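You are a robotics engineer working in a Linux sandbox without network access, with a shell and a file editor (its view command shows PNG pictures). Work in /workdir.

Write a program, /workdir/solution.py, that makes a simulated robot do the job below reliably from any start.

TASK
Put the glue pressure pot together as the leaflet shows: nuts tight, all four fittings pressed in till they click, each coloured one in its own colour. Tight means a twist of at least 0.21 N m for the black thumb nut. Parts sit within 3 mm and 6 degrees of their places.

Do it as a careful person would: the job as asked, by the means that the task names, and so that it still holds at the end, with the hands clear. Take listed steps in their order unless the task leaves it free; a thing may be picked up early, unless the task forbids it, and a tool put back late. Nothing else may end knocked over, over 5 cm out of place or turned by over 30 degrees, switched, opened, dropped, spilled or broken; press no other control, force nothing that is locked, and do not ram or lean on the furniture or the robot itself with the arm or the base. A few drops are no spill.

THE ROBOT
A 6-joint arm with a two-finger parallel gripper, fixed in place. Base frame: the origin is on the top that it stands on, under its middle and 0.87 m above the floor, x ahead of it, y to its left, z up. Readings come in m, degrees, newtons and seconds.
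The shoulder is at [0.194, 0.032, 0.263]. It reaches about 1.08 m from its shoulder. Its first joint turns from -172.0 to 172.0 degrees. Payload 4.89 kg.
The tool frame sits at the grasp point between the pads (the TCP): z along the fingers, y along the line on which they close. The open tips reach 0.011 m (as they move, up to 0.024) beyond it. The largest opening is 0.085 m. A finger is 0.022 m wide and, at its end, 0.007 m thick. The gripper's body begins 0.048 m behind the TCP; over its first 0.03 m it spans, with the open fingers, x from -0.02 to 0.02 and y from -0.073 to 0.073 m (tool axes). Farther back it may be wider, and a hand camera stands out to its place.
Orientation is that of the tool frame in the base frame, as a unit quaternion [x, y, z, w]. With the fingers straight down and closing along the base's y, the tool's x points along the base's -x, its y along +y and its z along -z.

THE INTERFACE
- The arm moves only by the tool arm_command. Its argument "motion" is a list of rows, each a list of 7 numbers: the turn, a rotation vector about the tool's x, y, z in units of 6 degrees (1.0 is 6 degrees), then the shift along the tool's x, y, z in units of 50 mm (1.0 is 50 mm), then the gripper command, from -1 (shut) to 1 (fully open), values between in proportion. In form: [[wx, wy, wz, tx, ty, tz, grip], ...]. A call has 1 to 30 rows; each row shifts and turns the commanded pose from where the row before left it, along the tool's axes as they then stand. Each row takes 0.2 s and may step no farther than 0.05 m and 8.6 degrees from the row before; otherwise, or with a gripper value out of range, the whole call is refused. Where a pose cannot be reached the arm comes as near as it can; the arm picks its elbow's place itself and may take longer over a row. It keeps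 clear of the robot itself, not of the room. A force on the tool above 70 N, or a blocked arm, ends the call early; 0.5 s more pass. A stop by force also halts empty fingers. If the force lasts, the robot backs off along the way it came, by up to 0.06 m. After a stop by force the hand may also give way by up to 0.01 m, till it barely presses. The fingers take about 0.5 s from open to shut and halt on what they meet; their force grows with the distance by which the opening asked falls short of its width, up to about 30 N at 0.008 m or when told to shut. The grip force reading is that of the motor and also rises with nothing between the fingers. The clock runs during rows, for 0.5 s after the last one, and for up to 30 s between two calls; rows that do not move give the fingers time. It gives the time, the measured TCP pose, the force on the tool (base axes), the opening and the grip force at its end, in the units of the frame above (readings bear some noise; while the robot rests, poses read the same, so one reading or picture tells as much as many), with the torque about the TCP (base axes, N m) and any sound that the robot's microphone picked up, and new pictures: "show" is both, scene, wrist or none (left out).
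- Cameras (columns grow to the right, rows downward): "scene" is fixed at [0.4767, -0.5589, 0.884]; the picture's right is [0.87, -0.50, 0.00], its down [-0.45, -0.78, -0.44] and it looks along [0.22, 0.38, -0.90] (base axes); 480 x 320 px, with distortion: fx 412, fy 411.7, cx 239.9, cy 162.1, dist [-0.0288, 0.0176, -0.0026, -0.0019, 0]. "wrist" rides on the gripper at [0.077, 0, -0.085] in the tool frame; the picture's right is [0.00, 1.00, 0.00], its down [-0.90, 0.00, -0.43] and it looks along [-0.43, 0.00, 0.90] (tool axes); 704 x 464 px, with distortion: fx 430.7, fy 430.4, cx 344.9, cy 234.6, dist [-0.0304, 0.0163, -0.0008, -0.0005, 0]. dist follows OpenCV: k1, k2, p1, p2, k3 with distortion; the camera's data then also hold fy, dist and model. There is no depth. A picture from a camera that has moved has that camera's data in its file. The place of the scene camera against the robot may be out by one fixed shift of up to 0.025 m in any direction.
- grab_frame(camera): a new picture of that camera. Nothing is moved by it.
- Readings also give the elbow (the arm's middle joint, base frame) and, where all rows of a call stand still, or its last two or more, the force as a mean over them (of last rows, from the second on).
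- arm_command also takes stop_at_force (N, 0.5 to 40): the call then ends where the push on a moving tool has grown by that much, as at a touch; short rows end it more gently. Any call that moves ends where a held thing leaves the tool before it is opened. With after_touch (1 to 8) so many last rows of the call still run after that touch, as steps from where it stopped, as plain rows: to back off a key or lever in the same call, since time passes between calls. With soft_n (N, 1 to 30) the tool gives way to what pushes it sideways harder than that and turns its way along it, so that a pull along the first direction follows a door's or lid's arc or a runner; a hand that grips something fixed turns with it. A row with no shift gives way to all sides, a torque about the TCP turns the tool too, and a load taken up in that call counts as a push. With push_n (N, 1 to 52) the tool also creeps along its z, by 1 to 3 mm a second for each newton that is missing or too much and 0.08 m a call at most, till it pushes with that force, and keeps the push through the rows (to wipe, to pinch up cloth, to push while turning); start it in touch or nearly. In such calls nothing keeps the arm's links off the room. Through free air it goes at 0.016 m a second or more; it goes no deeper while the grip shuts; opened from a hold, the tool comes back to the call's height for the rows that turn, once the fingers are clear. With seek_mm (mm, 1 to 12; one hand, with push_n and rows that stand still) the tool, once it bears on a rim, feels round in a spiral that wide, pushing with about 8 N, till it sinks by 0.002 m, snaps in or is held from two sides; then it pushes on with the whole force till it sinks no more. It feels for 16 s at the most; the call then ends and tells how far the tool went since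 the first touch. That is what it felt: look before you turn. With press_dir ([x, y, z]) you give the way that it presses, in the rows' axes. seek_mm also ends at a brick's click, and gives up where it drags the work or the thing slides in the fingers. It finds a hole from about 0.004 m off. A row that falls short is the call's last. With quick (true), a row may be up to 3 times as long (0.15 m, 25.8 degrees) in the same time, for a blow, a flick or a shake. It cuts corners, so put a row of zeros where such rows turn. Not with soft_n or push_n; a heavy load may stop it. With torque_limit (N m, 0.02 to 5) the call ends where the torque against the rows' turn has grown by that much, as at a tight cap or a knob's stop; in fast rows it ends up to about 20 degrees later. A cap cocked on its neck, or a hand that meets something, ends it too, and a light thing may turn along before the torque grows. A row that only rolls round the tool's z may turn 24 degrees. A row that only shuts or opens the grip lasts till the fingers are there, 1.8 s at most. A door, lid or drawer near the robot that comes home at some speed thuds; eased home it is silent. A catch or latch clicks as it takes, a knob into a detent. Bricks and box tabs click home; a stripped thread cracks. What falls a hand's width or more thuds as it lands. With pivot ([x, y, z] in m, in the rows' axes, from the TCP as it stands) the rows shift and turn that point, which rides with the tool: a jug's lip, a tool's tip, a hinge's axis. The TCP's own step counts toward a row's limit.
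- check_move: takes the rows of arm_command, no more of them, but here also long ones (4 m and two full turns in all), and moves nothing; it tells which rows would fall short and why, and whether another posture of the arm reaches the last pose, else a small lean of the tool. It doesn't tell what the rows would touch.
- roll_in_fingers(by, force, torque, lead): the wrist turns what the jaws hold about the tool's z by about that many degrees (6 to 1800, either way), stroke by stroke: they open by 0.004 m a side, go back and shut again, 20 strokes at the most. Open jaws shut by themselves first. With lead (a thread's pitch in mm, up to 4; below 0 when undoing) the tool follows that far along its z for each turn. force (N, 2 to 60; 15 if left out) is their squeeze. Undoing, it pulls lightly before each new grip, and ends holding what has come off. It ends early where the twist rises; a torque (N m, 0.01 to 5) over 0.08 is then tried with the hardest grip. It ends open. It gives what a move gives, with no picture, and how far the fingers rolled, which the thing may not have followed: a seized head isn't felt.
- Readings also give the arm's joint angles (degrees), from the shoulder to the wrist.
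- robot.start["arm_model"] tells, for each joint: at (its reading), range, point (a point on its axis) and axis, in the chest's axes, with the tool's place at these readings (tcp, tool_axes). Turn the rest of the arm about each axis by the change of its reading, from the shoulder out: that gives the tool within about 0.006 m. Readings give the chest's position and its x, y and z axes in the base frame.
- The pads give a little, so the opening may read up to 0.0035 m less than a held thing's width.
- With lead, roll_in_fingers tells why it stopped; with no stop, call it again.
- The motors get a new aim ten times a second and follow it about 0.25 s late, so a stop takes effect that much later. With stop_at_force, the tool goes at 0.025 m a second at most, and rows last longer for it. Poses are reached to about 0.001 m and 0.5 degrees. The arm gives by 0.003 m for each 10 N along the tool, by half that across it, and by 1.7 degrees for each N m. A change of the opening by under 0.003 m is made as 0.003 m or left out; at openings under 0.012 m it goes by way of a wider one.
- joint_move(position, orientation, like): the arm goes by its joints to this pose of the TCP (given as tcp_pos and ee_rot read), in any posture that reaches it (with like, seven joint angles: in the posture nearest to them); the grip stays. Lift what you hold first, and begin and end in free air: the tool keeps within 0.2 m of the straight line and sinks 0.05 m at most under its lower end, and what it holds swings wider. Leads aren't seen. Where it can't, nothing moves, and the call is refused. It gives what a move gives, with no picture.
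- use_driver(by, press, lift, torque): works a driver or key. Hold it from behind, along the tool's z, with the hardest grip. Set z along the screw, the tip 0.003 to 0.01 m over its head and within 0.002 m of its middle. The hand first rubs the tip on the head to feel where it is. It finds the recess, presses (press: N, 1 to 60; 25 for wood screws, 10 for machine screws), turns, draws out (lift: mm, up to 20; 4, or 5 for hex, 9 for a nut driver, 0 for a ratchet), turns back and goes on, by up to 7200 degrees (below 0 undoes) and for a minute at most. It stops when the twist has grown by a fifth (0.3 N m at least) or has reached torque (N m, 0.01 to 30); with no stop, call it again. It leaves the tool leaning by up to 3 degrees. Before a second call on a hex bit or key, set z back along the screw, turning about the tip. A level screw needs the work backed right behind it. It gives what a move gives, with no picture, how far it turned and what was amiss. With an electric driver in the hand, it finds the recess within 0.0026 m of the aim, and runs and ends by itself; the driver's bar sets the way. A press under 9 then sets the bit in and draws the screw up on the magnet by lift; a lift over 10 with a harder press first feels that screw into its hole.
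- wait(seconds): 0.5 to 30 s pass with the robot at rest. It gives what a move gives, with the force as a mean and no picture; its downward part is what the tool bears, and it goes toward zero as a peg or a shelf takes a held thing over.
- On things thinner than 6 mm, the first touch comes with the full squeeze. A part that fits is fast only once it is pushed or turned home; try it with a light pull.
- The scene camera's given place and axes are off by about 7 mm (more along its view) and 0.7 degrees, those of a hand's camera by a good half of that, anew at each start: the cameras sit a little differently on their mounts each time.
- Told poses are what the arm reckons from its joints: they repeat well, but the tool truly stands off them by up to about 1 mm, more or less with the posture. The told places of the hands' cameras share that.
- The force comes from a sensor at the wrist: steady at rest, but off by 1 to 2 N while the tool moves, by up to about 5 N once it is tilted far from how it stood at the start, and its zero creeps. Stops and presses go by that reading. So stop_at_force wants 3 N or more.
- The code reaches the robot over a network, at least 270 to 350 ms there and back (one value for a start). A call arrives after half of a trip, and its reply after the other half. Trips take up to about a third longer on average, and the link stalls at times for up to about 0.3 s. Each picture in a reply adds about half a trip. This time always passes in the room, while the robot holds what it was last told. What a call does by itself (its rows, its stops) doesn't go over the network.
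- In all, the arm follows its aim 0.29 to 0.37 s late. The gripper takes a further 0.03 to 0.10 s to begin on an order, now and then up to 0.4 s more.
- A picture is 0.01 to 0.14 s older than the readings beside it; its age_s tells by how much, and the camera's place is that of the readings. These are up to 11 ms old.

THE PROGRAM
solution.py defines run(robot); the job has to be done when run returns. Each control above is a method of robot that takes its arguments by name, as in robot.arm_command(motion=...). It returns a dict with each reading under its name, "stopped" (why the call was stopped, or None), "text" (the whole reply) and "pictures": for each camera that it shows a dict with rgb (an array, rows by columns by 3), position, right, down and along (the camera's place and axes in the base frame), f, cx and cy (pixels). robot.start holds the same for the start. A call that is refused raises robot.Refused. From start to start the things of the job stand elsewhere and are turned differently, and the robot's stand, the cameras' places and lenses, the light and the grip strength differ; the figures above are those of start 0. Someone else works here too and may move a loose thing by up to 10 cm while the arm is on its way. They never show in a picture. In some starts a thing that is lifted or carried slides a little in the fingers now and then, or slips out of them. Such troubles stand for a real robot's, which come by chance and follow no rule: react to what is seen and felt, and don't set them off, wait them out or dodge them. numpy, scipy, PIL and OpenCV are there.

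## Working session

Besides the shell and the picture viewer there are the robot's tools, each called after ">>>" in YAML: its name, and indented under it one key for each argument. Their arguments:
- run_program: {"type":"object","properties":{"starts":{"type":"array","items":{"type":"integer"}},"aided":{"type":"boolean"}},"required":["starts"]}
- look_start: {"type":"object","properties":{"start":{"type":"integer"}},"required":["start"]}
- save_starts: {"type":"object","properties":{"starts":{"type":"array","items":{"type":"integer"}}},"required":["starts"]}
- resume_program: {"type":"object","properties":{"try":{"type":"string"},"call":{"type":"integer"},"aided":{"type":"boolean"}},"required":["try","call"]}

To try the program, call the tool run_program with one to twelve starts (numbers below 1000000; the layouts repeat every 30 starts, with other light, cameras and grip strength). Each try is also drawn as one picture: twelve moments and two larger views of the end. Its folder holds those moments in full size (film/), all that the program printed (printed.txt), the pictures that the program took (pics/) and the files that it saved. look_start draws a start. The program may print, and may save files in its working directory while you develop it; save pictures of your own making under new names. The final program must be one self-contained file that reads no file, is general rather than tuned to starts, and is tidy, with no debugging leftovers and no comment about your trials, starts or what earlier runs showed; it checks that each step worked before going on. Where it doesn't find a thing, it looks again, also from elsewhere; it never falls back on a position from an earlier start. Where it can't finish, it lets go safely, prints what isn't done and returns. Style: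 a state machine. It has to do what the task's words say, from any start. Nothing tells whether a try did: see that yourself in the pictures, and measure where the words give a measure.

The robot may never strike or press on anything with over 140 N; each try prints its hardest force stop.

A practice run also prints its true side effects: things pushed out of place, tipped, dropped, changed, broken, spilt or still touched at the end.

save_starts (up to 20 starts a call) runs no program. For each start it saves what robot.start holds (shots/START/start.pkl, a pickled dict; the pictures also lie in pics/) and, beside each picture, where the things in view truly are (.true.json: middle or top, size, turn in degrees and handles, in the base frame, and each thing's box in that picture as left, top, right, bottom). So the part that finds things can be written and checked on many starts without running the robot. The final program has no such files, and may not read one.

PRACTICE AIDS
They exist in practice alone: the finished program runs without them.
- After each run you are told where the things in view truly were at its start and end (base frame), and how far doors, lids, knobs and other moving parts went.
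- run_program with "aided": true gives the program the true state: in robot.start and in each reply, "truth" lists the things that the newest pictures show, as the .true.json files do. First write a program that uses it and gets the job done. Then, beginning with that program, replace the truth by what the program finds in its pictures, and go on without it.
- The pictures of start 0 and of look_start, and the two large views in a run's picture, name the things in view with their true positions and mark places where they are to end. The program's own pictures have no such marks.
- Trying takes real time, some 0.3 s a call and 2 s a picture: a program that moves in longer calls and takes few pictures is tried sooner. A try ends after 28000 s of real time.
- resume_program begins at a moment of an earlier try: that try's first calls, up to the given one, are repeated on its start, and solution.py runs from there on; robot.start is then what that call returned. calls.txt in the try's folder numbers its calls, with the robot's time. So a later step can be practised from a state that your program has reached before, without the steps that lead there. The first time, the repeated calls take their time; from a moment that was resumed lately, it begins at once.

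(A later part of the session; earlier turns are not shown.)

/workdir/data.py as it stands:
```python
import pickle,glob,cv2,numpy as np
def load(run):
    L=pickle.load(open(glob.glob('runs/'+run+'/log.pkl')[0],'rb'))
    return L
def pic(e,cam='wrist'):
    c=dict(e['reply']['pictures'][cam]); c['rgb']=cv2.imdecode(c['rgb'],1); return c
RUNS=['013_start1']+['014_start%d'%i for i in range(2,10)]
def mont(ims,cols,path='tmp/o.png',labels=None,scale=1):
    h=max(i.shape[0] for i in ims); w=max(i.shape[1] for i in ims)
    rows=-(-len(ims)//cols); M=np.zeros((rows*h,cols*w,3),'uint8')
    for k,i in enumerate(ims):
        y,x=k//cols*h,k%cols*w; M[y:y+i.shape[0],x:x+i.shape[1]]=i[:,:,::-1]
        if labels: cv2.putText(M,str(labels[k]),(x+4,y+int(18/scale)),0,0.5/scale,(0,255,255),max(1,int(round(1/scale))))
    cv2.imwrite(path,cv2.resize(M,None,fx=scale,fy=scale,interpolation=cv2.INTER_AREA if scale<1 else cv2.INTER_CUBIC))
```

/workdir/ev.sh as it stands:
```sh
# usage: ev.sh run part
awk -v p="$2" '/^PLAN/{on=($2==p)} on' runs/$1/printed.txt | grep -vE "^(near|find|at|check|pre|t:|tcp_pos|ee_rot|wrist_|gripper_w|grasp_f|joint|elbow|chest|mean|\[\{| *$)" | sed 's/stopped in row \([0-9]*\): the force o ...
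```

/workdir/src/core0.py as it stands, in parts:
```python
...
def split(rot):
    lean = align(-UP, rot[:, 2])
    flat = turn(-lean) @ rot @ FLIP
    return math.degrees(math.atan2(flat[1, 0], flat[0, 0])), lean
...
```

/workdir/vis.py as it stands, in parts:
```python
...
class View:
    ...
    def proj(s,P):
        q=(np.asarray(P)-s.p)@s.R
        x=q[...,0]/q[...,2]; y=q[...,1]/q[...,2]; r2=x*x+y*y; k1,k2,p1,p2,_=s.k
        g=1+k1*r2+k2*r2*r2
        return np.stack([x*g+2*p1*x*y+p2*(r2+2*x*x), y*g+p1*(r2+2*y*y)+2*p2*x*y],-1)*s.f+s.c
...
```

```bash
cd /workdir; cat > slides.py <<'EOF'
import sys,glob,re,numpy as np
for d in sorted(glob.glob('runs/'+sys.argv[1]+'*'),key=lambda s:int(s.split('start')[1])):
    out=[]; name=None; g=None
    for l in open(d+'/printed.txt'):
        if l.startswith('PLAN'): name=l.split()[1]
        m=re.search(r'w ([\d.]+) .*\| (\[.*?\]) yaw (\S+) tilt (\d+) inhand \[(.*)\]',l)
        if m:
            v=np.array([float(x) for x in m.group(5).split()]); 
            if l.startswith('grip'): g=v; gt=int(m.group(4))
            if l.startswith(('lift','hover')) and float(m.group(1))>0.003 and (np.abs(v-g).max()>=2 or abs(int(m.group(4))-gt)>=3): out.append('%s %s slid %s tilt %s'%(name,l[:5],v-g,m.group(4)))
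            if l.startswith('lost'): out.append('%s lies %s tilt %s'%(name,m.group(2),m.group(4)))
        if 'left the tool' in l and l.startswith(('lift','hover')): out.append('%s SLIP in %s %s'%(name,l[:5],re.search(r'row \d+',l).group(0)))
        if l.startswith('TRAVEL'): out.append(l[:90].strip())
        if l.startswith(('MOVED','EMPTY','no plan','Traceback')): out.append('%s %s'%(name,l.strip()))
        if l.startswith('LYING'): out.append(re.sub(r"'size.*?\], |'foot.*|'name': |'centre': ","",l.strip()))
    print(d[5:],'; '.join(out))
EOF
python slides.py 014; python slides.py 015
```

```text
014_start2 TRAVEL FAIL [ 0.6996 -0.2463  0.0165] [ 0.9186 -0.4161  0.026 ] t: 89.2; gasket SLIP in hover row 4; gasket lies [0.972, -0.404, -0.118] tilt 0; TRAVEL FAIL [ 0.8571 -0.471  -0.0418] [ 0.8577 -0.4747 -0.0394] t: 433.9
014_start3 strainer hover slid [ 0.  0. -2.] tilt 1; gasket SLIP in lift  row 2; gasket lies [0.981, -0.409, -0.118] tilt 0; gasket hover slid [-16.   1.  -1.] tilt 9; washer MOVED; nut hover slid [-0.  0.  2.] tilt 1
014_start4 gasket hover slid [ 0.  0. -2.] tilt 1; nut MOVED; nut hover slid [-1.  1.  2.] tilt 1
014_start5 LYING {'black thumb nut', [0.618, -0.344, -0.121], 'yaw': -70.0, 'tilt': 180, 
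014_start6 gasket hover slid [-4.  1.  3.] tilt 4; TRAVEL FAIL [ 0.6959 -0.2124  0.1338] [ 0.6965 -0.2127  0.1295] t: 226.1; LYING {'black thumb nut', [0.821, -0.109, -0.119], 'yaw': -36.0, 'tilt': 43, ; LYING {'black thumb nut', [0.821, -0.109, -0.119], 'yaw': -36.0, 'tilt': 43, ; red hover slid [ 2. -1. -1.] tilt 1
014_start7 nut hover slid [-1.  1.  2.] tilt 3; nut hover slid [-2.  1.  1.] tilt 1; TRAVEL FAIL [ 0.6727 -0.2264  0.0502] [ 0.8572 -0.472   0.0804] t: 411.6; gauge SLIP in hover row 6; LYING {'black pressure gauge', [0.743, -0.461, -0.108], 'yaw': -85.0, 'tilt': 180, 
014_start8 gasket lift  slid [-13.   2.   4.] tilt 9; gasket hover slid [-14.  -1. -10.] tilt 25; TRAVEL FAIL [0.5141 0.032  0.0794] [0.5099 0.0319 0.0808] t: 105.6
014_start9 gasket SLIP in lift  row 2; gasket lies [0.988, -0.406, -0.118] tilt 0; nut MOVED
015_start10 TRAVEL FAIL [ 0.9248 -0.3855 -0.0784] [ 0.9214 -0.3848 -0.0811] t: 101.0; washer MOVED
015_start11 TRAVEL FAIL [ 0.6616 -0.2062  0.1788] [ 0.6607 -0.2059  0.1746] t: 444.0
015_start12 
015_start13 gasket SLIP in lift  row 2; gasket lies [0.984, -0.404, -0.118] tilt 0; gasket lift  slid [-10.   2.   5.] tilt 7; gasket hover slid [-10.   1.   3.] tilt 5; nut MOVED; riser SLIP in lift  row 3; riser lies [0.914, -0.287, -0.068] tilt 0; gauge hover slid [ 1. -1. 11.] tilt 4; red lift  slid [ 6.  0. 11.] tilt 8; red hover slid [ 7.  1. 10.] tilt 9
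015_start14 gasket SLIP in lift  row 2; gasket lies [0.979, -0.409, -0.118] tilt 0; TRAVEL FAIL [ 0.6896 -0.204   0.015 ] [ 0.915  -0.379   0.0587] t: 149.8; gasket SLIP in hover row 6; gasket lies [0.979, -0.41, -0.118] tilt 0
015_start15 gasket lift  slid [-10.   2.   6.] tilt 9; gasket hover slid [-10.   0.   1.] tilt 5; washer MOVED; TRAVEL FAIL [ 0.8965 -0.508   0.0265] [ 0.8952 -0.505   0.0182] t: 462.5; TRAVEL FAIL [ 0.74   -0.2474  0.0481] [ 0.8164 -0.3622  0.1085] t: 476.6; red SLIP in hover row 21; red lies [0.812, -0.455, -0.098] tilt 180; LYING {'red safety valve', [0.812, -0.455, -0.098], 'yaw': 148.0, 'tilt': 180, 
015_start16 TRAVEL FAIL [ 0.7676 -0.1678  0.0412] [ 0.5835 -0.1198  0.0407] t: 154.0; washer SLIP in hover row 5; washer lies [0.628, -0.076, -0.118] tilt 0; washer MOVED; blue hover slid [-1.  0.  6.] tilt 0; TRAVEL FAIL [ 0.6987 -0.1852  0.1788] [ 0.6971 -0.1855  0.1743] t: 432.4
015_start17 gasket lift  slid [-15.   2.   5.] tilt 11; gasket hover slid [-16.   1.   1.] tilt 9; washer hover slid [-1.  0.  0.] tilt 3; TRAVEL FAIL [ 0.5326 -0.0373  0.103 ] [ 0.528  -0.0397  0.1049] t: 243.1; TRAVEL FAIL [ 0.4486 -0.0801  0.0014] [ 0.4471 -0.0774  0.0047] t: 330.6; TRAVEL FAIL [ 0.6478 -0.2752  0.0448] [ 0.6479 -0.2763  0.0526] t: 344.0; nut hover slid [-2.  0. -1.] tilt 1; nut no plan nut; TRAVEL FAIL [ 0.7236 -0.2818  0.1188] [ 0.7239 -0.281   0.124 ] t: 403.7; blue hover slid [1. 0. 0.] tilt 3; TRAVEL FAIL [ 0.6998 -0.3146  0.0502] [ 0.8574 -0.4712  0.0685] t: 492.2; gauge SLIP in hover row 5; gauge lies [0.861, -0.447, -0.102] tilt 93; LYING {'black pressure gauge', [0.861, -0.447, -0.102], 'yaw': -4.0, 'tilt': 93, ; TRAVEL FAIL [ 0.768  -0.2821  0.0486] [ 0.7687 -0.2824  0.0533] t: 520.1
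015_start18 TRAVEL FAIL [ 0.8325 -0.4653  0.028 ] [ 0.831  -0.4638  0.0215] t: 418.9
015_start19 washer hover slid [-2.  1.  1.] tilt 1; nut hover slid [-1.  0.  2.] tilt 2; nut hover slid [-2.  0.  1.] tilt 0; riser hover slid [-1.  0.  3.] tilt 0; red hover slid [-1. -2.  1.] tilt 1
015_start20 
015_start21 nut hover slid [1. 2. 0.] tilt 1; TRAVEL FAIL [ 0.501  -0.129  -0.0696] [ 0.4977 -0.1264 -0.0682] t: 314.4; nut hover slid [2. 1. 0.] tilt 3; riser hover slid [-1.  2.  1.] tilt 1; TRAVEL FAIL [ 0.8837 -0.5097  0.0265] [ 0.8817 -0.5067  0.0193] t: 460.4; red hover slid [0. 2. 0.] tilt 1
```

```bash
cd /workdir; for s in 12 13 14 15 17; do echo == $s; grep -A1 -E "^drag" runs/015_start$s/printed.txt | cut -c1-150| head -4; bash ev.sh 015_start$s gasket 150 | grep -E "^(PLAN|grip|lift)" | head -6; done; grep -A16 "TRAVEL" runs/015_start18/printed.txt | cut -c1-200 | head -30; grep -B3 -A1 "TRAVEL" runs/015_start21/printed.txt | cut -c1-200
```

```text
== 12
drag           t84 err [-0.4 -0.6  1.1] F [0.1, -0.3, 1.4] w 0.0205 0.0 
near           t90 err [-0.8  0.3  0.6] F [-0.6, 0.4, -0.2] w 0.0205 0.0  | [0.934, -0.363, -0.118] yaw -55.0 tilt 0 inhand [-31.  25. 164.]
PLAN gasket yaw 82 lean 0 -> yaw 58 clear 20.0
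grip           t98 err [-1.2 -0.   0.7] F [-0.2, -0.3, -0.3] w 0.0087 30.7  | [0.932, -0.364, -0.118] yaw -55.0 tilt 0 inhand [  1. -59.  23.]
lift           t100 err [-1.3 -0.3  0.1] F [0.0, 0.5, -0.6] w 0.0087 31.1  | [0.932, -0.364, -0.093] yaw -55.0 tilt 0 inhand [  0. -59.  22.]
== 13
drag           t85 err [-0.6  0.4  0.8] F [1.7, 1.4, 1.4] w 0.0204 0.0 
near           t91 err [-1.4 -0.2 -0.3] F [0.3, 1.2, 0.1] w 0.0204 0.0  | [0.982, -0.411, -0.118] yaw -45.0 tilt 0 inhand [-96.   1. 168.]
--
drag           t127 err [-1.3  0.3 -0.9] F [2.0, 0.6, 1.3] w 0.02 0.0 
PLAN gasket yaw 96 lean 12 -> yaw 93 clear 10.1
grip           t101 err [-1.1 -0.2  0.6] F [1.9, 0.5, 1.6] w 0.0072 35.6  | [0.981, -0.407, -0.118] yaw -41.0 tilt 0 inhand [ -5. -58.  36.]
lift           t102 err [-1.5  0.5 -0.4] F [1.5, 0.0, 0.3] w 0.0 26.0 stopped in row 2: the held thing left the tool; the commanded pose is  | [0.984,
PLAN gasket yaw 96 lean 12 -> yaw 101 clear 20.0
grip           t142 err [-1.8  0.1 -1.2] F [1.9, 0.1, 1.7] w 0.0088 36.0  | [0.982, -0.404, -0.118] yaw -37.0 tilt 0 inhand [ -1. -58.  34.]
lift           t143 err [-2.4  0.7 -2. ] F [1.3, 1.2, 0.5] w 0.0072 35.4  | [0.98, -0.394, -0.1] yaw -29.0 tilt 7 inhand [-11. -56.  39.]
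== 14
drag           t88 err [-0.7 -0.8  0.4] F [1.0, -0.1, 0.1] w 0.0203 0.1 
near           t94 err [-0.7 -0.1  0. ] F [0.1, -0.2, -0.3] w 0.0203 0.1  | [0.982, -0.411, -0.118] yaw -45.0 tilt 0 inhand [-95.   2. 169.]
--
drag           t131 err [-1.6 -0.3 -0.2] F [0.5, 0.1, -0.6] w 0.0199 0.0 
PLAN gasket yaw 96 lean 12 -> yaw 92 clear 20.0
grip           t104 err [-1.5 -0.4  0.2] F [0.7, 0.0, -0.2] w 0.0084 28.7  | [0.98, -0.412, -0.117] yaw -45.0 tilt 0 inhand [ -0. -58.  34.]
lift           t106 err [-1.5  0.2 -0.3] F [0.9, 0.0, 0.2] w 0.0 23.1 stopped in row 2: the held thing left the tool; the commanded pose is  | [0.979,
PLAN gasket yaw 66 lean 8 -> yaw 74 clear 8.6
grip           t146 err [-2.1  0.1  0. ] F [0.5, 0.1, 0.7] w 0.0091 29.2  | [0.977, -0.409, -0.117] yaw -43.0 tilt 1 inhand [ -0. -59.  30.]
lift           t148 err [-1.8 -0.1  0.1] F [-0.1, -0.3, -0.4] w 0.0091 28.5  | [0.977, -0.409, -0.092] yaw -43.0 tilt 1 inhand [ -0. -58.  30.]
== 15
drag           t86 err [-0.8 -0.2  0.5] F [0.2, 1.0, 0.6] w 0.0203 0.0 
near           t92 err [-1.1 -0.  -0.1] F [0.4, 0.5, 0.0] w 0.0203 0.0  | [0.984, -0.404, -0.118] yaw -40.0 tilt 0 inhand [-93.   2. 169.]
PLAN gasket yaw 96 lean 12 -> yaw 96 clear 20.0
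grip           t101 err [-1.   0.5  0.1] F [0.1, 1.0, 1.5] w 0.0088 28.0  | [0.983, -0.401, -0.118] yaw -37.0 tilt 0 inhand [ -3. -58.  35.]
lift           t102 err [-1.   0.6 -0.9] F [-0.1, 0.1, -0.3] w 0.0072 27.7  | [0.981, -0.392, -0.101] yaw -28.0 tilt 9 inhand [-13. -56.  41.]
== 17
drag           t89 err [-2.  -0.   0.4] F [0.6, 1.0, 0.8] w 0.0203 0.1 
near           t95 err [-2.2 -0.3  0.5] F [-0.3, 0.5, 0.1] w 0.0203 0.1  | [0.982, -0.411, -0.118] yaw -45.0 tilt 0 inhand [-95.   1. 170.]
PLAN gasket yaw 96 lean 12 -> yaw 102 clear 10.2
grip           t104 err [-1.9 -0.1  0.3] F [0.2, 0.5, 2.1] w 0.0084 42.7  | [0.98, -0.409, -0.117] yaw -43.0 tilt 1 inhand [ -3. -58.  34.]
lift           t106 err [-2.3 -0.1 -0.3] F [0.1, 0.5, 0.6] w 0.0073 42.9  | [0.977, -0.395, -0.099] yaw -29.0 tilt 11 inhand [-18. -56.  39.]
TRAVEL FAIL [ 0.8325 -0.4653  0.028 ] [ 0.831  -0.4638  0.0215] t: 418.9
tcp_pos: [0.831, -0.4638, 0.0215]
ee_rot: [0.268, 0.963, -0.008, 0.038]
wrist_force: [-0.7, 0.7, -0.6]
mean force: [-0.39, 0.43, -0.87]
wrist_torque: [-0.11, -0.12, 0.01]
gripper_width: 0.054
grasp_force: 0.1
joint angles: [-39.8, 72.1, 0.0, 38.5, 114.9, 89.1, -8.7]
elbow: [0.375, -0.2539, 0.393]
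joints allow a turn about the tool's z of: [180.0, -160.0]
chest position: [0.0001, -0.0, 0.2631]
chest axes: [[1.0, 0.0, 0.0], [0.0, 1.0, 0.0], [0.0, 0.0, 1.0]]
near           t419 err [0. 0. 0.] F [-0.7, 0.7, -0.6] w 0.054 0.1  | [0.852, -0.477, -0.097] yaw -46.0 tilt 0 inhand [-16.  -1. 120.]
PLAN gauge yaw -1 lean 4 -> yaw 21 clear 2.9
pre            t422 err [-0.4  0.3  0.7] F [-0.1, 0.7, -0.8] w 0.054 0.1  | [0.852, -0.477, -0.097] yaw -46.0 tilt 0 inhand [ 3. -0. 56.]
at             t425 err [0.3 0.3 0.3] F [-0.1, 0.4, -1.2] w 0.054 0.0 
find           t309 err [-1.8  1.6  1. ] F [0.8, 0.4, 0.1] w 0.0443 0.0 
near           t312 err [-2.9  2.   1.4] F [0.4, 0.3, 0.3] w 0.0443 0.0  | [0.501, -0.129, -0.113] yaw -45.0 tilt 0 inhand [-19.  -1. 115.]
PLAN nut yaw -16 lean 0 -> yaw 87 clear 15.2
TRAVEL FAIL [ 0.501  -0.129  -0.0696] [ 0.4977 -0.1264 -0.0682] t: 314.4
tcp_pos: [0.4977, -0.1264, -0.0682]
--
press -11.6    t450 err [ 1.  -0.3 10.8] F [-3.8, -1.9, 30.0] w 0.0392 32.1 heard: snap
open           t452 err [ 1.1 -0.3 10.8] F [-0.1, 0.0, 0.0] w 0.0475 0.0  | [0.686, -0.222, 0.006] yaw -63.0 tilt 0 inhand [ 0. -1. 13.]
check          t456 err [-1.1  0.9 -3.7] F [0.3, 0.2, -0.5] w 0.0475 0.0  | [0.686, -0.222, 0.006] yaw -63.0 tilt 0 inhand [-31.  -3. 150.]
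TRAVEL FAIL [ 0.8837 -0.5097  0.0265] [ 0.8817 -0.5067  0.0193] t: 460.4
tcp_pos: [0.8817, -0.5067, 0.0193]
```

```bash
cd /workdir; python - <<'EOF'
from data import *
import json
from vis import View
def crop(e,key,half,idx=0):
    c=pic(e); v=View(c)
    ts=[x for x in e['reply']['truth'] if key in x['name']]
    ts=sorted(ts,key=lambda x:-x['tilt'] if idx==0 else np.linalg.norm(np.array(x['centre'])-e['reply']['tcp_pos']))
    if not ts: return None
    u=v.proj(np.array(ts[0]['centre'])); d=np.linalg.norm(ts[0]['centre']-v.p); h=half*430/d
    M=np.array([[2*h/380,0,u[0]-h],[0,2*h/380,u[1]-h]])
    im=cv2.warpAffine(c['rgb'],M,(380,380),flags=cv2.INTER_CUBIC|cv2.WARP_INVERSE_MAP)
    return (255*(im/255.)**0.75).astype('uint8')
ims=[];lab=[]
for run,name,key,tag,k,half,idx in [('014_start7','gauge','gauge','near',-1,0.04,0),('015_start17','gauge','gauge','near',-1,0.04,0),('015_start15','red','red','near',-1,0.04,0),('014_start5','nut','nut','near',-1,0.03,0),('014_start6','nut','nut','near',-1,0.03,0),
  ('013_start1','red','red','near',0,0.04,1),('013_start1','red','red','lift',0,0.035,1),('013_start1','red','red','hover',0,0.035,1),('013_start1','gauge','gauge','near',0,0.035,1),('013_start1','gauge','gauge','hover',0,0.035,1),
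  ('013_start1','strainer','strainer','near',0,0.05,1),('013_start1','strainer','strainer','hover',0,0.05,1),('013_start1','blue','blue','near',0,0.04,1),('013_start1','riser','riser','near',0,0.06,1),('013_start1','gasket','gasket','hover',0,0.08,1)]:
    L=load(run); e=[e for e in L if e['tag']==tag and e['name']==name][k]
    im=crop(e,key,half,idx)
    if im is not None: ims.append(im); lab.append(run[-7:]+' '+name+' '+tag)
L=load('015_start17')
for key,half in(('riser',0.07),('red',0.04),('blue',0.05)):
    for e in L[::-1]:
        ts=[x for x in e['reply']['truth'] if key in x['name'] and x['tilt']>20]
        if ts and 'wrist' in e['reply']['pictures'] and e['tag']=='check': ims.append(crop(e,key,half)); lab.append(str(ts[0]['tilt'])+key); print(ts[0]); break
mont(ims,5,labels=lab,scale=0.9)
EOF
```

```text
{'name': 'brass riser pipe', 'centre': [0.741, -0.125, -0.121], 'size': [0.021, 0.024, 0.107], 'yaw': -175.0, 'tilt': 86, 'foot_top_z': [-0.141, -0.101]}
{'name': 'red safety valve', 'centre': [0.83, -0.243, -0.121], 'size': [0.018, 0.02, 0.047], 'yaw': -99.0, 'tilt': 90, 'foot_top_z': [-0.134, -0.107]}
{'name': 'blue air regulator', 'centre': [0.705, -0.249, 0.03], 'size': [0.026, 0.026, 0.059], 'yaw': -64.0, 'tilt': 45, 'foot_top_z': [-0.002, 0.063]}
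```

View /workdir/tmp/o.png

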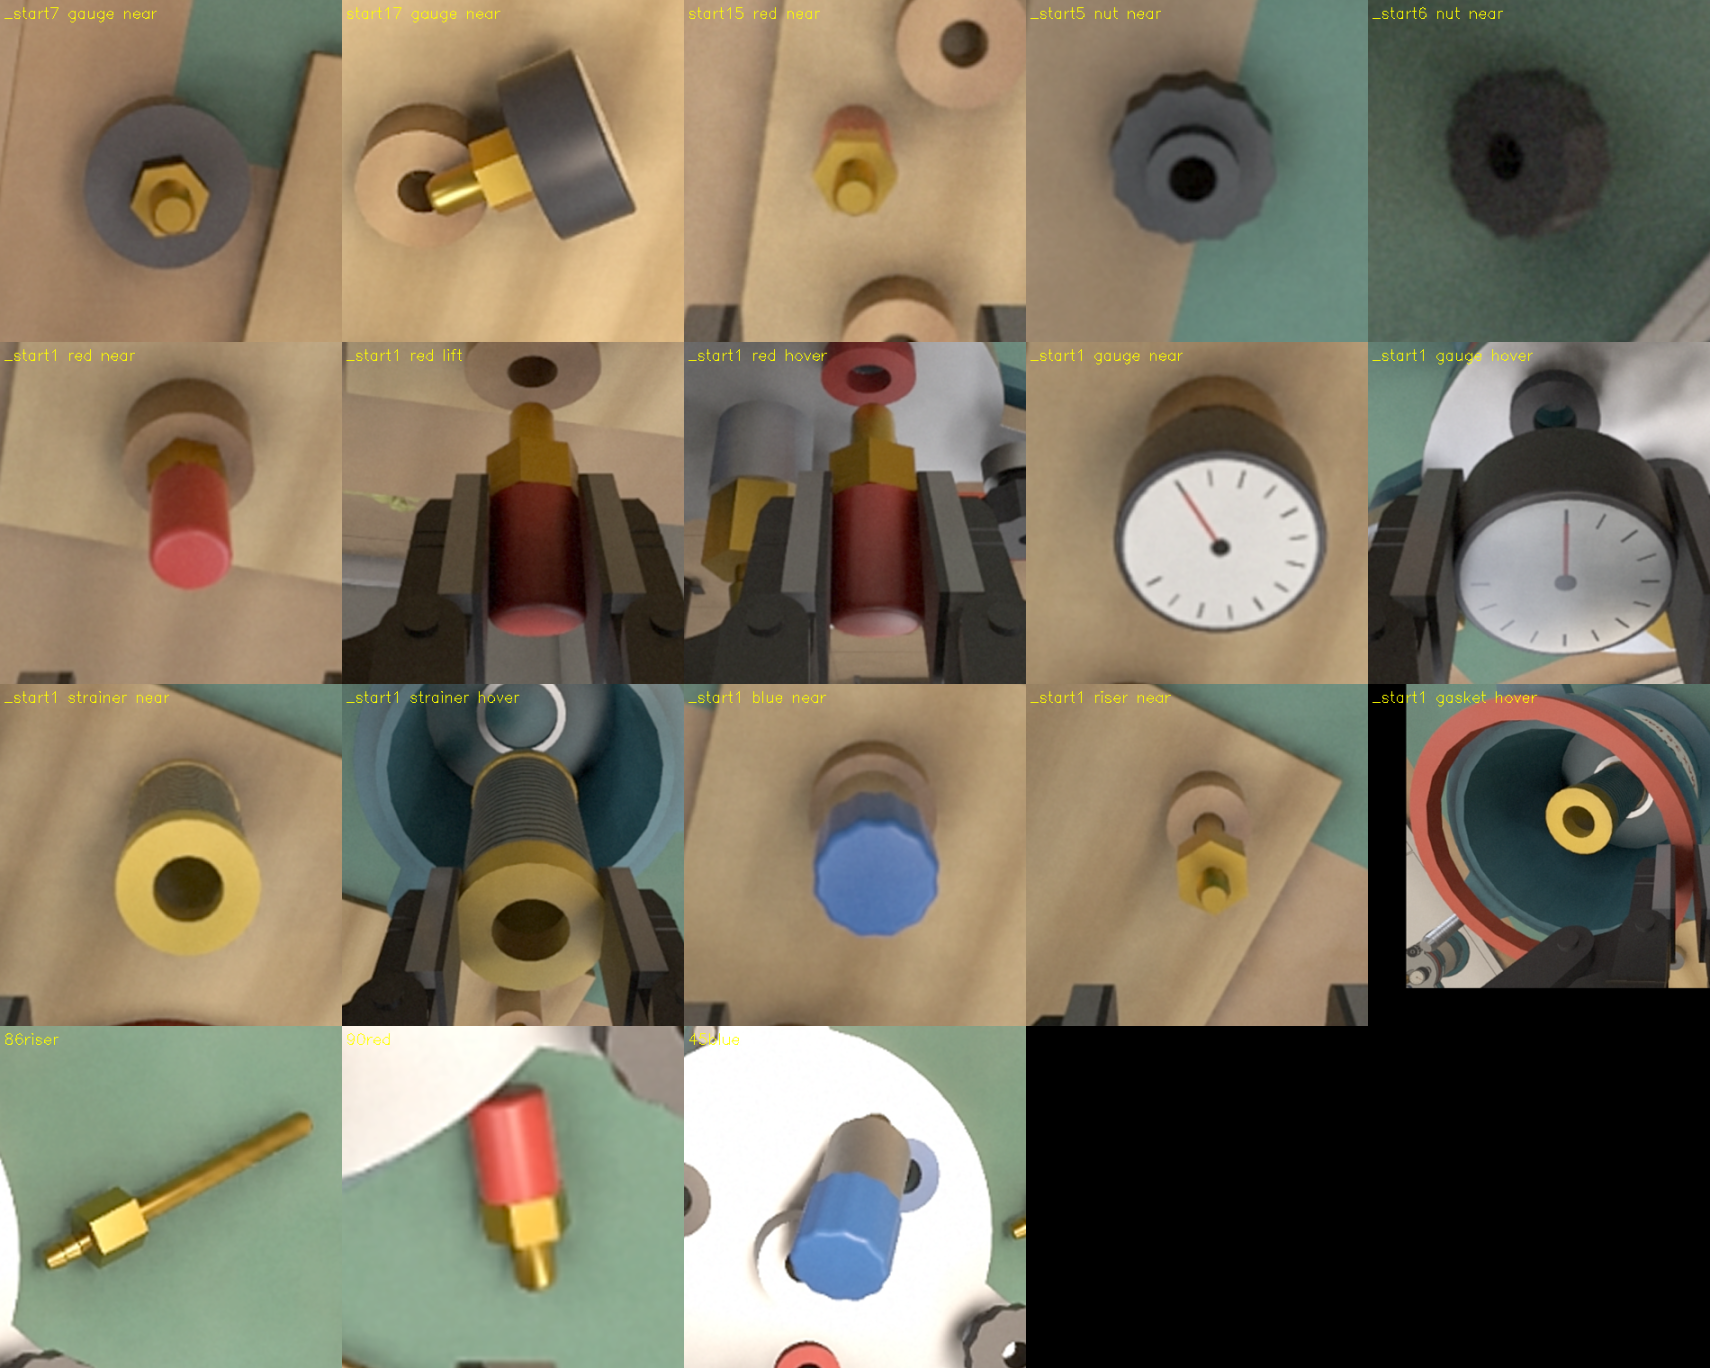

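```bash
cd /workdir && ls && wc -l src/*.py *.py && cat src/core0.py
```

```text
ba2.py
ba_gen.py
ba_lid.py
base.py
body.py
chk.py
data.py
ev.sh
fing.py
hand.py
kin.py
last.sh
mont.py
pics
runs
shots
show.py
slides.py
solution.py
src
start0
tmp
vis.py
  171 src/aided.py
  161 src/core0.py
   34 ba2.py
   45 ba_gen.py
   55 ba_lid.py
   63 base.py
   25 body.py
   16 chk.py
   14 data.py
   17 fing.py
   15 hand.py
   30 kin.py
   12 mont.py
    9 show.py
   16 slides.py
  332 solution.py
   51 vis.py
 1066 total
import math, pickle, json
import numpy as np, cv2
from scipy.spatial.transform import Rotation
MM = 1e-3
UP = np.array([0.0, 0.0, 1.0])
FLIP = np.diag([-1.0, 1.0, -1.0])

def turn(vector):
    return cv2.Rodrigues(np.asarray(vector, float))[0]
def turn_of(matrix):
    return Rotation.from_matrix(matrix).as_rotvec()
def about_z(degrees):
    return turn(UP * math.radians(degrees))
def heading(degrees):
    return about_z(degrees)[:, 0]
def wrap(degrees, period=360.0):
    return (degrees + period / 2) % period - period / 2
def align(a, b):
    axis = np.cross(a, b)
    size = np.linalg.norm(axis)
    return np.zeros(3) if size < 1e-9 else axis / size * math.atan2(size, a @ b)
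def hand(yaw, lean=0.0, toward=None):
    side = heading((yaw if toward is None else toward) - 90)
    return turn(side * math.radians(lean)) @ about_z(yaw) @ FLIP
def split(rot):
    lean = align(-UP, rot[:, 2])
    flat = turn(-lean) @ rot @ FLIP
    return math.degrees(math.atan2(flat[1, 0], flat[0, 0])), lean
def tip(width):
    return np.interp(width / MM, [17, 30, 42, 64, 85], [24, 23.4, 22, 18, 11]) * MM

class Kinematics:
    def __init__(self, start):
        model = start['arm_model']
        self.used = [i for i, a in enumerate(model['axis']) if np.any(a)]
        self.at = np.radians(model['at'])[self.used]
        self.limits = np.radians(model['range'])[self.used]
        self.points = np.array(model['point'])[self.used] + start['chest position']
        self.axes = np.array(model['axis'])[self.used]
        self.axes /= np.linalg.norm(self.axes, axis=1)[:, None]
        self.tcp = np.array(model['tcp']) + start['chest position']
        self.tool = Rotation.from_matrix(np.array(model['tool_axes']).T).as_matrix()
    def forward(self, q):
        rot, shift, points, axes = np.eye(3), np.zeros(3), [], []
        for point, axis, angle in zip(self.points, self.axes, q - self.at):
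            points.append(rot @ point + shift)
            axes.append(rot @ axis)
            step = turn(axis * angle)
            shift, rot = rot @ (point - step @ point) + shift, rot @ step
        return rot @ self.tcp + shift, rot @ self.tool, np.array(points), np.array(axes)
    def bearing(self, pos):
        d = pos - self.points[0]
        return math.degrees(math.atan2(d[1], d[0]))
    def solve(self, pos, rot):
        q = self.at.copy()
        q[0] += math.radians(self.bearing(pos) - self.bearing(self.tcp))
        q[1:4] = np.radians([40, 95, 140])
        q[5] += q[0] - self.at[0] - math.radians(split(rot)[0] - split(self.tool)[0])
        for _ in range(30):
            p, r, points, axes = self.forward(q)
            error = np.r_[pos - p, 0.3 * cv2.Rodrigues(rot @ r.T)[0].ravel()]
            if error @ error < 1e-7:
                q[5] = wrap(q[5], 2 * math.pi)
                margin = np.radians([3, 3, 10, 3, 3, 8])
                inside = np.all((q > self.limits[:, 0] + margin) & (q < self.limits[:, 1] - margin))
                return q if inside else None
            jac = np.r_[np.cross(axes, p - points).T, 0.3 * axes.T]
            step = np.linalg.solve(jac.T @ jac + 1e-5 * np.eye(6), jac.T @ error)
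            q += step * min(1.0, 0.4 / np.abs(step).max())
            q[2] = max(q[2], self.limits[2, 0])
        return None

def box_points(x0, x1, y0, y1, z0, z1, pitch):
    grid = [np.linspace(a, b, max(2, round((b - a) / pitch) + 1)) for a, b in ((x0, x1), (y0, y1), (z0, z1))]
    points = np.stack(np.meshgrid(*grid), -1).reshape(-1, 3)
    return points[np.any((points == [x0, y0, z0]) | (points == [x1, y1, z1]), axis=1)]
def hand_boxes(width):
    half, end = width / MM / 2, tip(width) / MM
    boxes = [(-20, 20, -73, 73, -78, -48, 12), (-42, 42, -45, 45, -200, -78, 20),
             (-55, -42, -20, 20, -120, -80, 12), (42, 96, -23, 23, -112, -68, 12)]
    for side in (-1, 1):
        for x, out, z0, z1, pitch in ((11, 7, end - 10, end, 5), (11, 13, -20, end - 10, 7), (18, 35, -48, -20, 12)):
            boxes.append((-x, x, *sorted((side * half, side * (half + out))), z0, z1, pitch))
    return boxes
_HP = {}
def hand_points(width):
    k = round(width / MM)
    if k not in _HP: _HP[k] = np.concatenate([box_points(*box) for box in hand_boxes(width)]) * MM
    return _HP[k]
def clearance(points, columns):
    """columns: x, y, r_in, r_out, top"""
    points = points[points[:, 2] < columns[:, 4].max() + 0.02]
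    if not len(points): return 0.02
    radial = np.hypot(points[:, None, 0] - columns[:, 0], points[:, None, 1] - columns[:, 1])
    aside = np.maximum(radial - columns[:, 3], columns[:, 2] - radial)
    above = points[:, None, 2] - columns[:, 4]
    gap = np.hypot(np.maximum(aside, 0), np.maximum(above, 0)) + np.minimum(np.maximum(aside, above), 0)
    return min(0.02, gap.min())

class Arm:
    def __init__(self, robot):
        self.robot = robot
        self.kin = Kinematics(robot.start)
        self.width = robot.start['gripper_width']
        self.read(robot.start)
        self.pos, self.rot = self.at.copy(), self.at_rot.copy()
    def read(self, reply):
        self.reply = reply
        self.at = np.array(reply['tcp_pos'], float)
        self.at_rot = Rotation.from_quat(reply['ee_rot']).as_matrix()
        self.joints = np.radians(reply['joint angles'])[self.kin.used]
        return reply
    def adopt(self):
        self.pos, self.rot = self.at.copy(), self.at_rot.copy()
    def row(self, pos, rot):
        row = [*np.degrees(turn_of(self.rot.T @ rot)) / 6, *self.rot.T @ (pos - self.pos) / 0.05,
               np.clip(self.width / 0.0425 - 1, -1, 1)]
        self.pos, self.rot = pos, rot
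        return [float(v) for v in row]
    def rows(self, pos, rot=None, step=0.04, spin=None):
        rot = self.rot if rot is None else rot
        start, (yaw0, lean0), (yaw1, lean1) = self.pos, split(self.rot), split(rot)
        swing = wrap(yaw1 - yaw0)
        if spin is not None:
            swing = spin + wrap(swing - spin)
        angle = abs(swing) + math.degrees(np.linalg.norm(lean1 - lean0))
        count = max(1, math.ceil(np.linalg.norm(pos - start) / step), math.ceil(angle / 8))
        return [self.row(start + (pos - start) * s, turn(lean0 + (lean1 - lean0) * s) @ hand(yaw0 + swing * s))
                for s in np.arange(1, count + 1) / count]
    def rest(self, count=2):
        return [self.row(self.pos, self.rot) for _ in range(count)]
    def run(self, rows, show='none', **options):
        while rows:
            part, rows = rows[:30], rows[30:]
            self.read(self.robot.arm_command(motion=part, show='none' if rows else show, **options))
            if self.reply['stopped']:
                break
        return self.reply
    def travel(self, pos, rot, level, show='none'):
        q = self.kin.solve(pos, rot)
        spin = None if q is None else math.degrees((q[0] - self.joints[0]) - (q[5] - self.joints[5]))
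        rows = []
        if self.pos[2] < level - MM: rows += self.rows(np.r_[self.pos[:2], level], step=0.03)
        rows += self.rows(np.r_[pos[:2], max(level, pos[2])], rot, spin=spin)
        if pos[2] < level - MM: rows += self.rows(pos, step=0.03)
        self.run(rows + self.rest(), show)
        if self.reply['stopped'] or np.linalg.norm(self.at - self.pos) > 4 * MM:
            print('TRAVEL FAIL', self.pos.round(4), self.at, self.reply['text'])
            self.adopt()
            return False
        return True
    def feel(self, shift, force, step=2 * MM, show='none'):
        start = self.pos
        way = shift / np.linalg.norm(shift)
        self.run(self.rows(start + shift, step=step), show, stop_at_force=force)
        if self.reply['stopped']:
            self.pos = start + way * ((self.at - start) @ way)
        return bool(self.reply['stopped'])
    def grip(self, width, show='none'):
        self.width = width
        return self.run(self.rest(), show)
```

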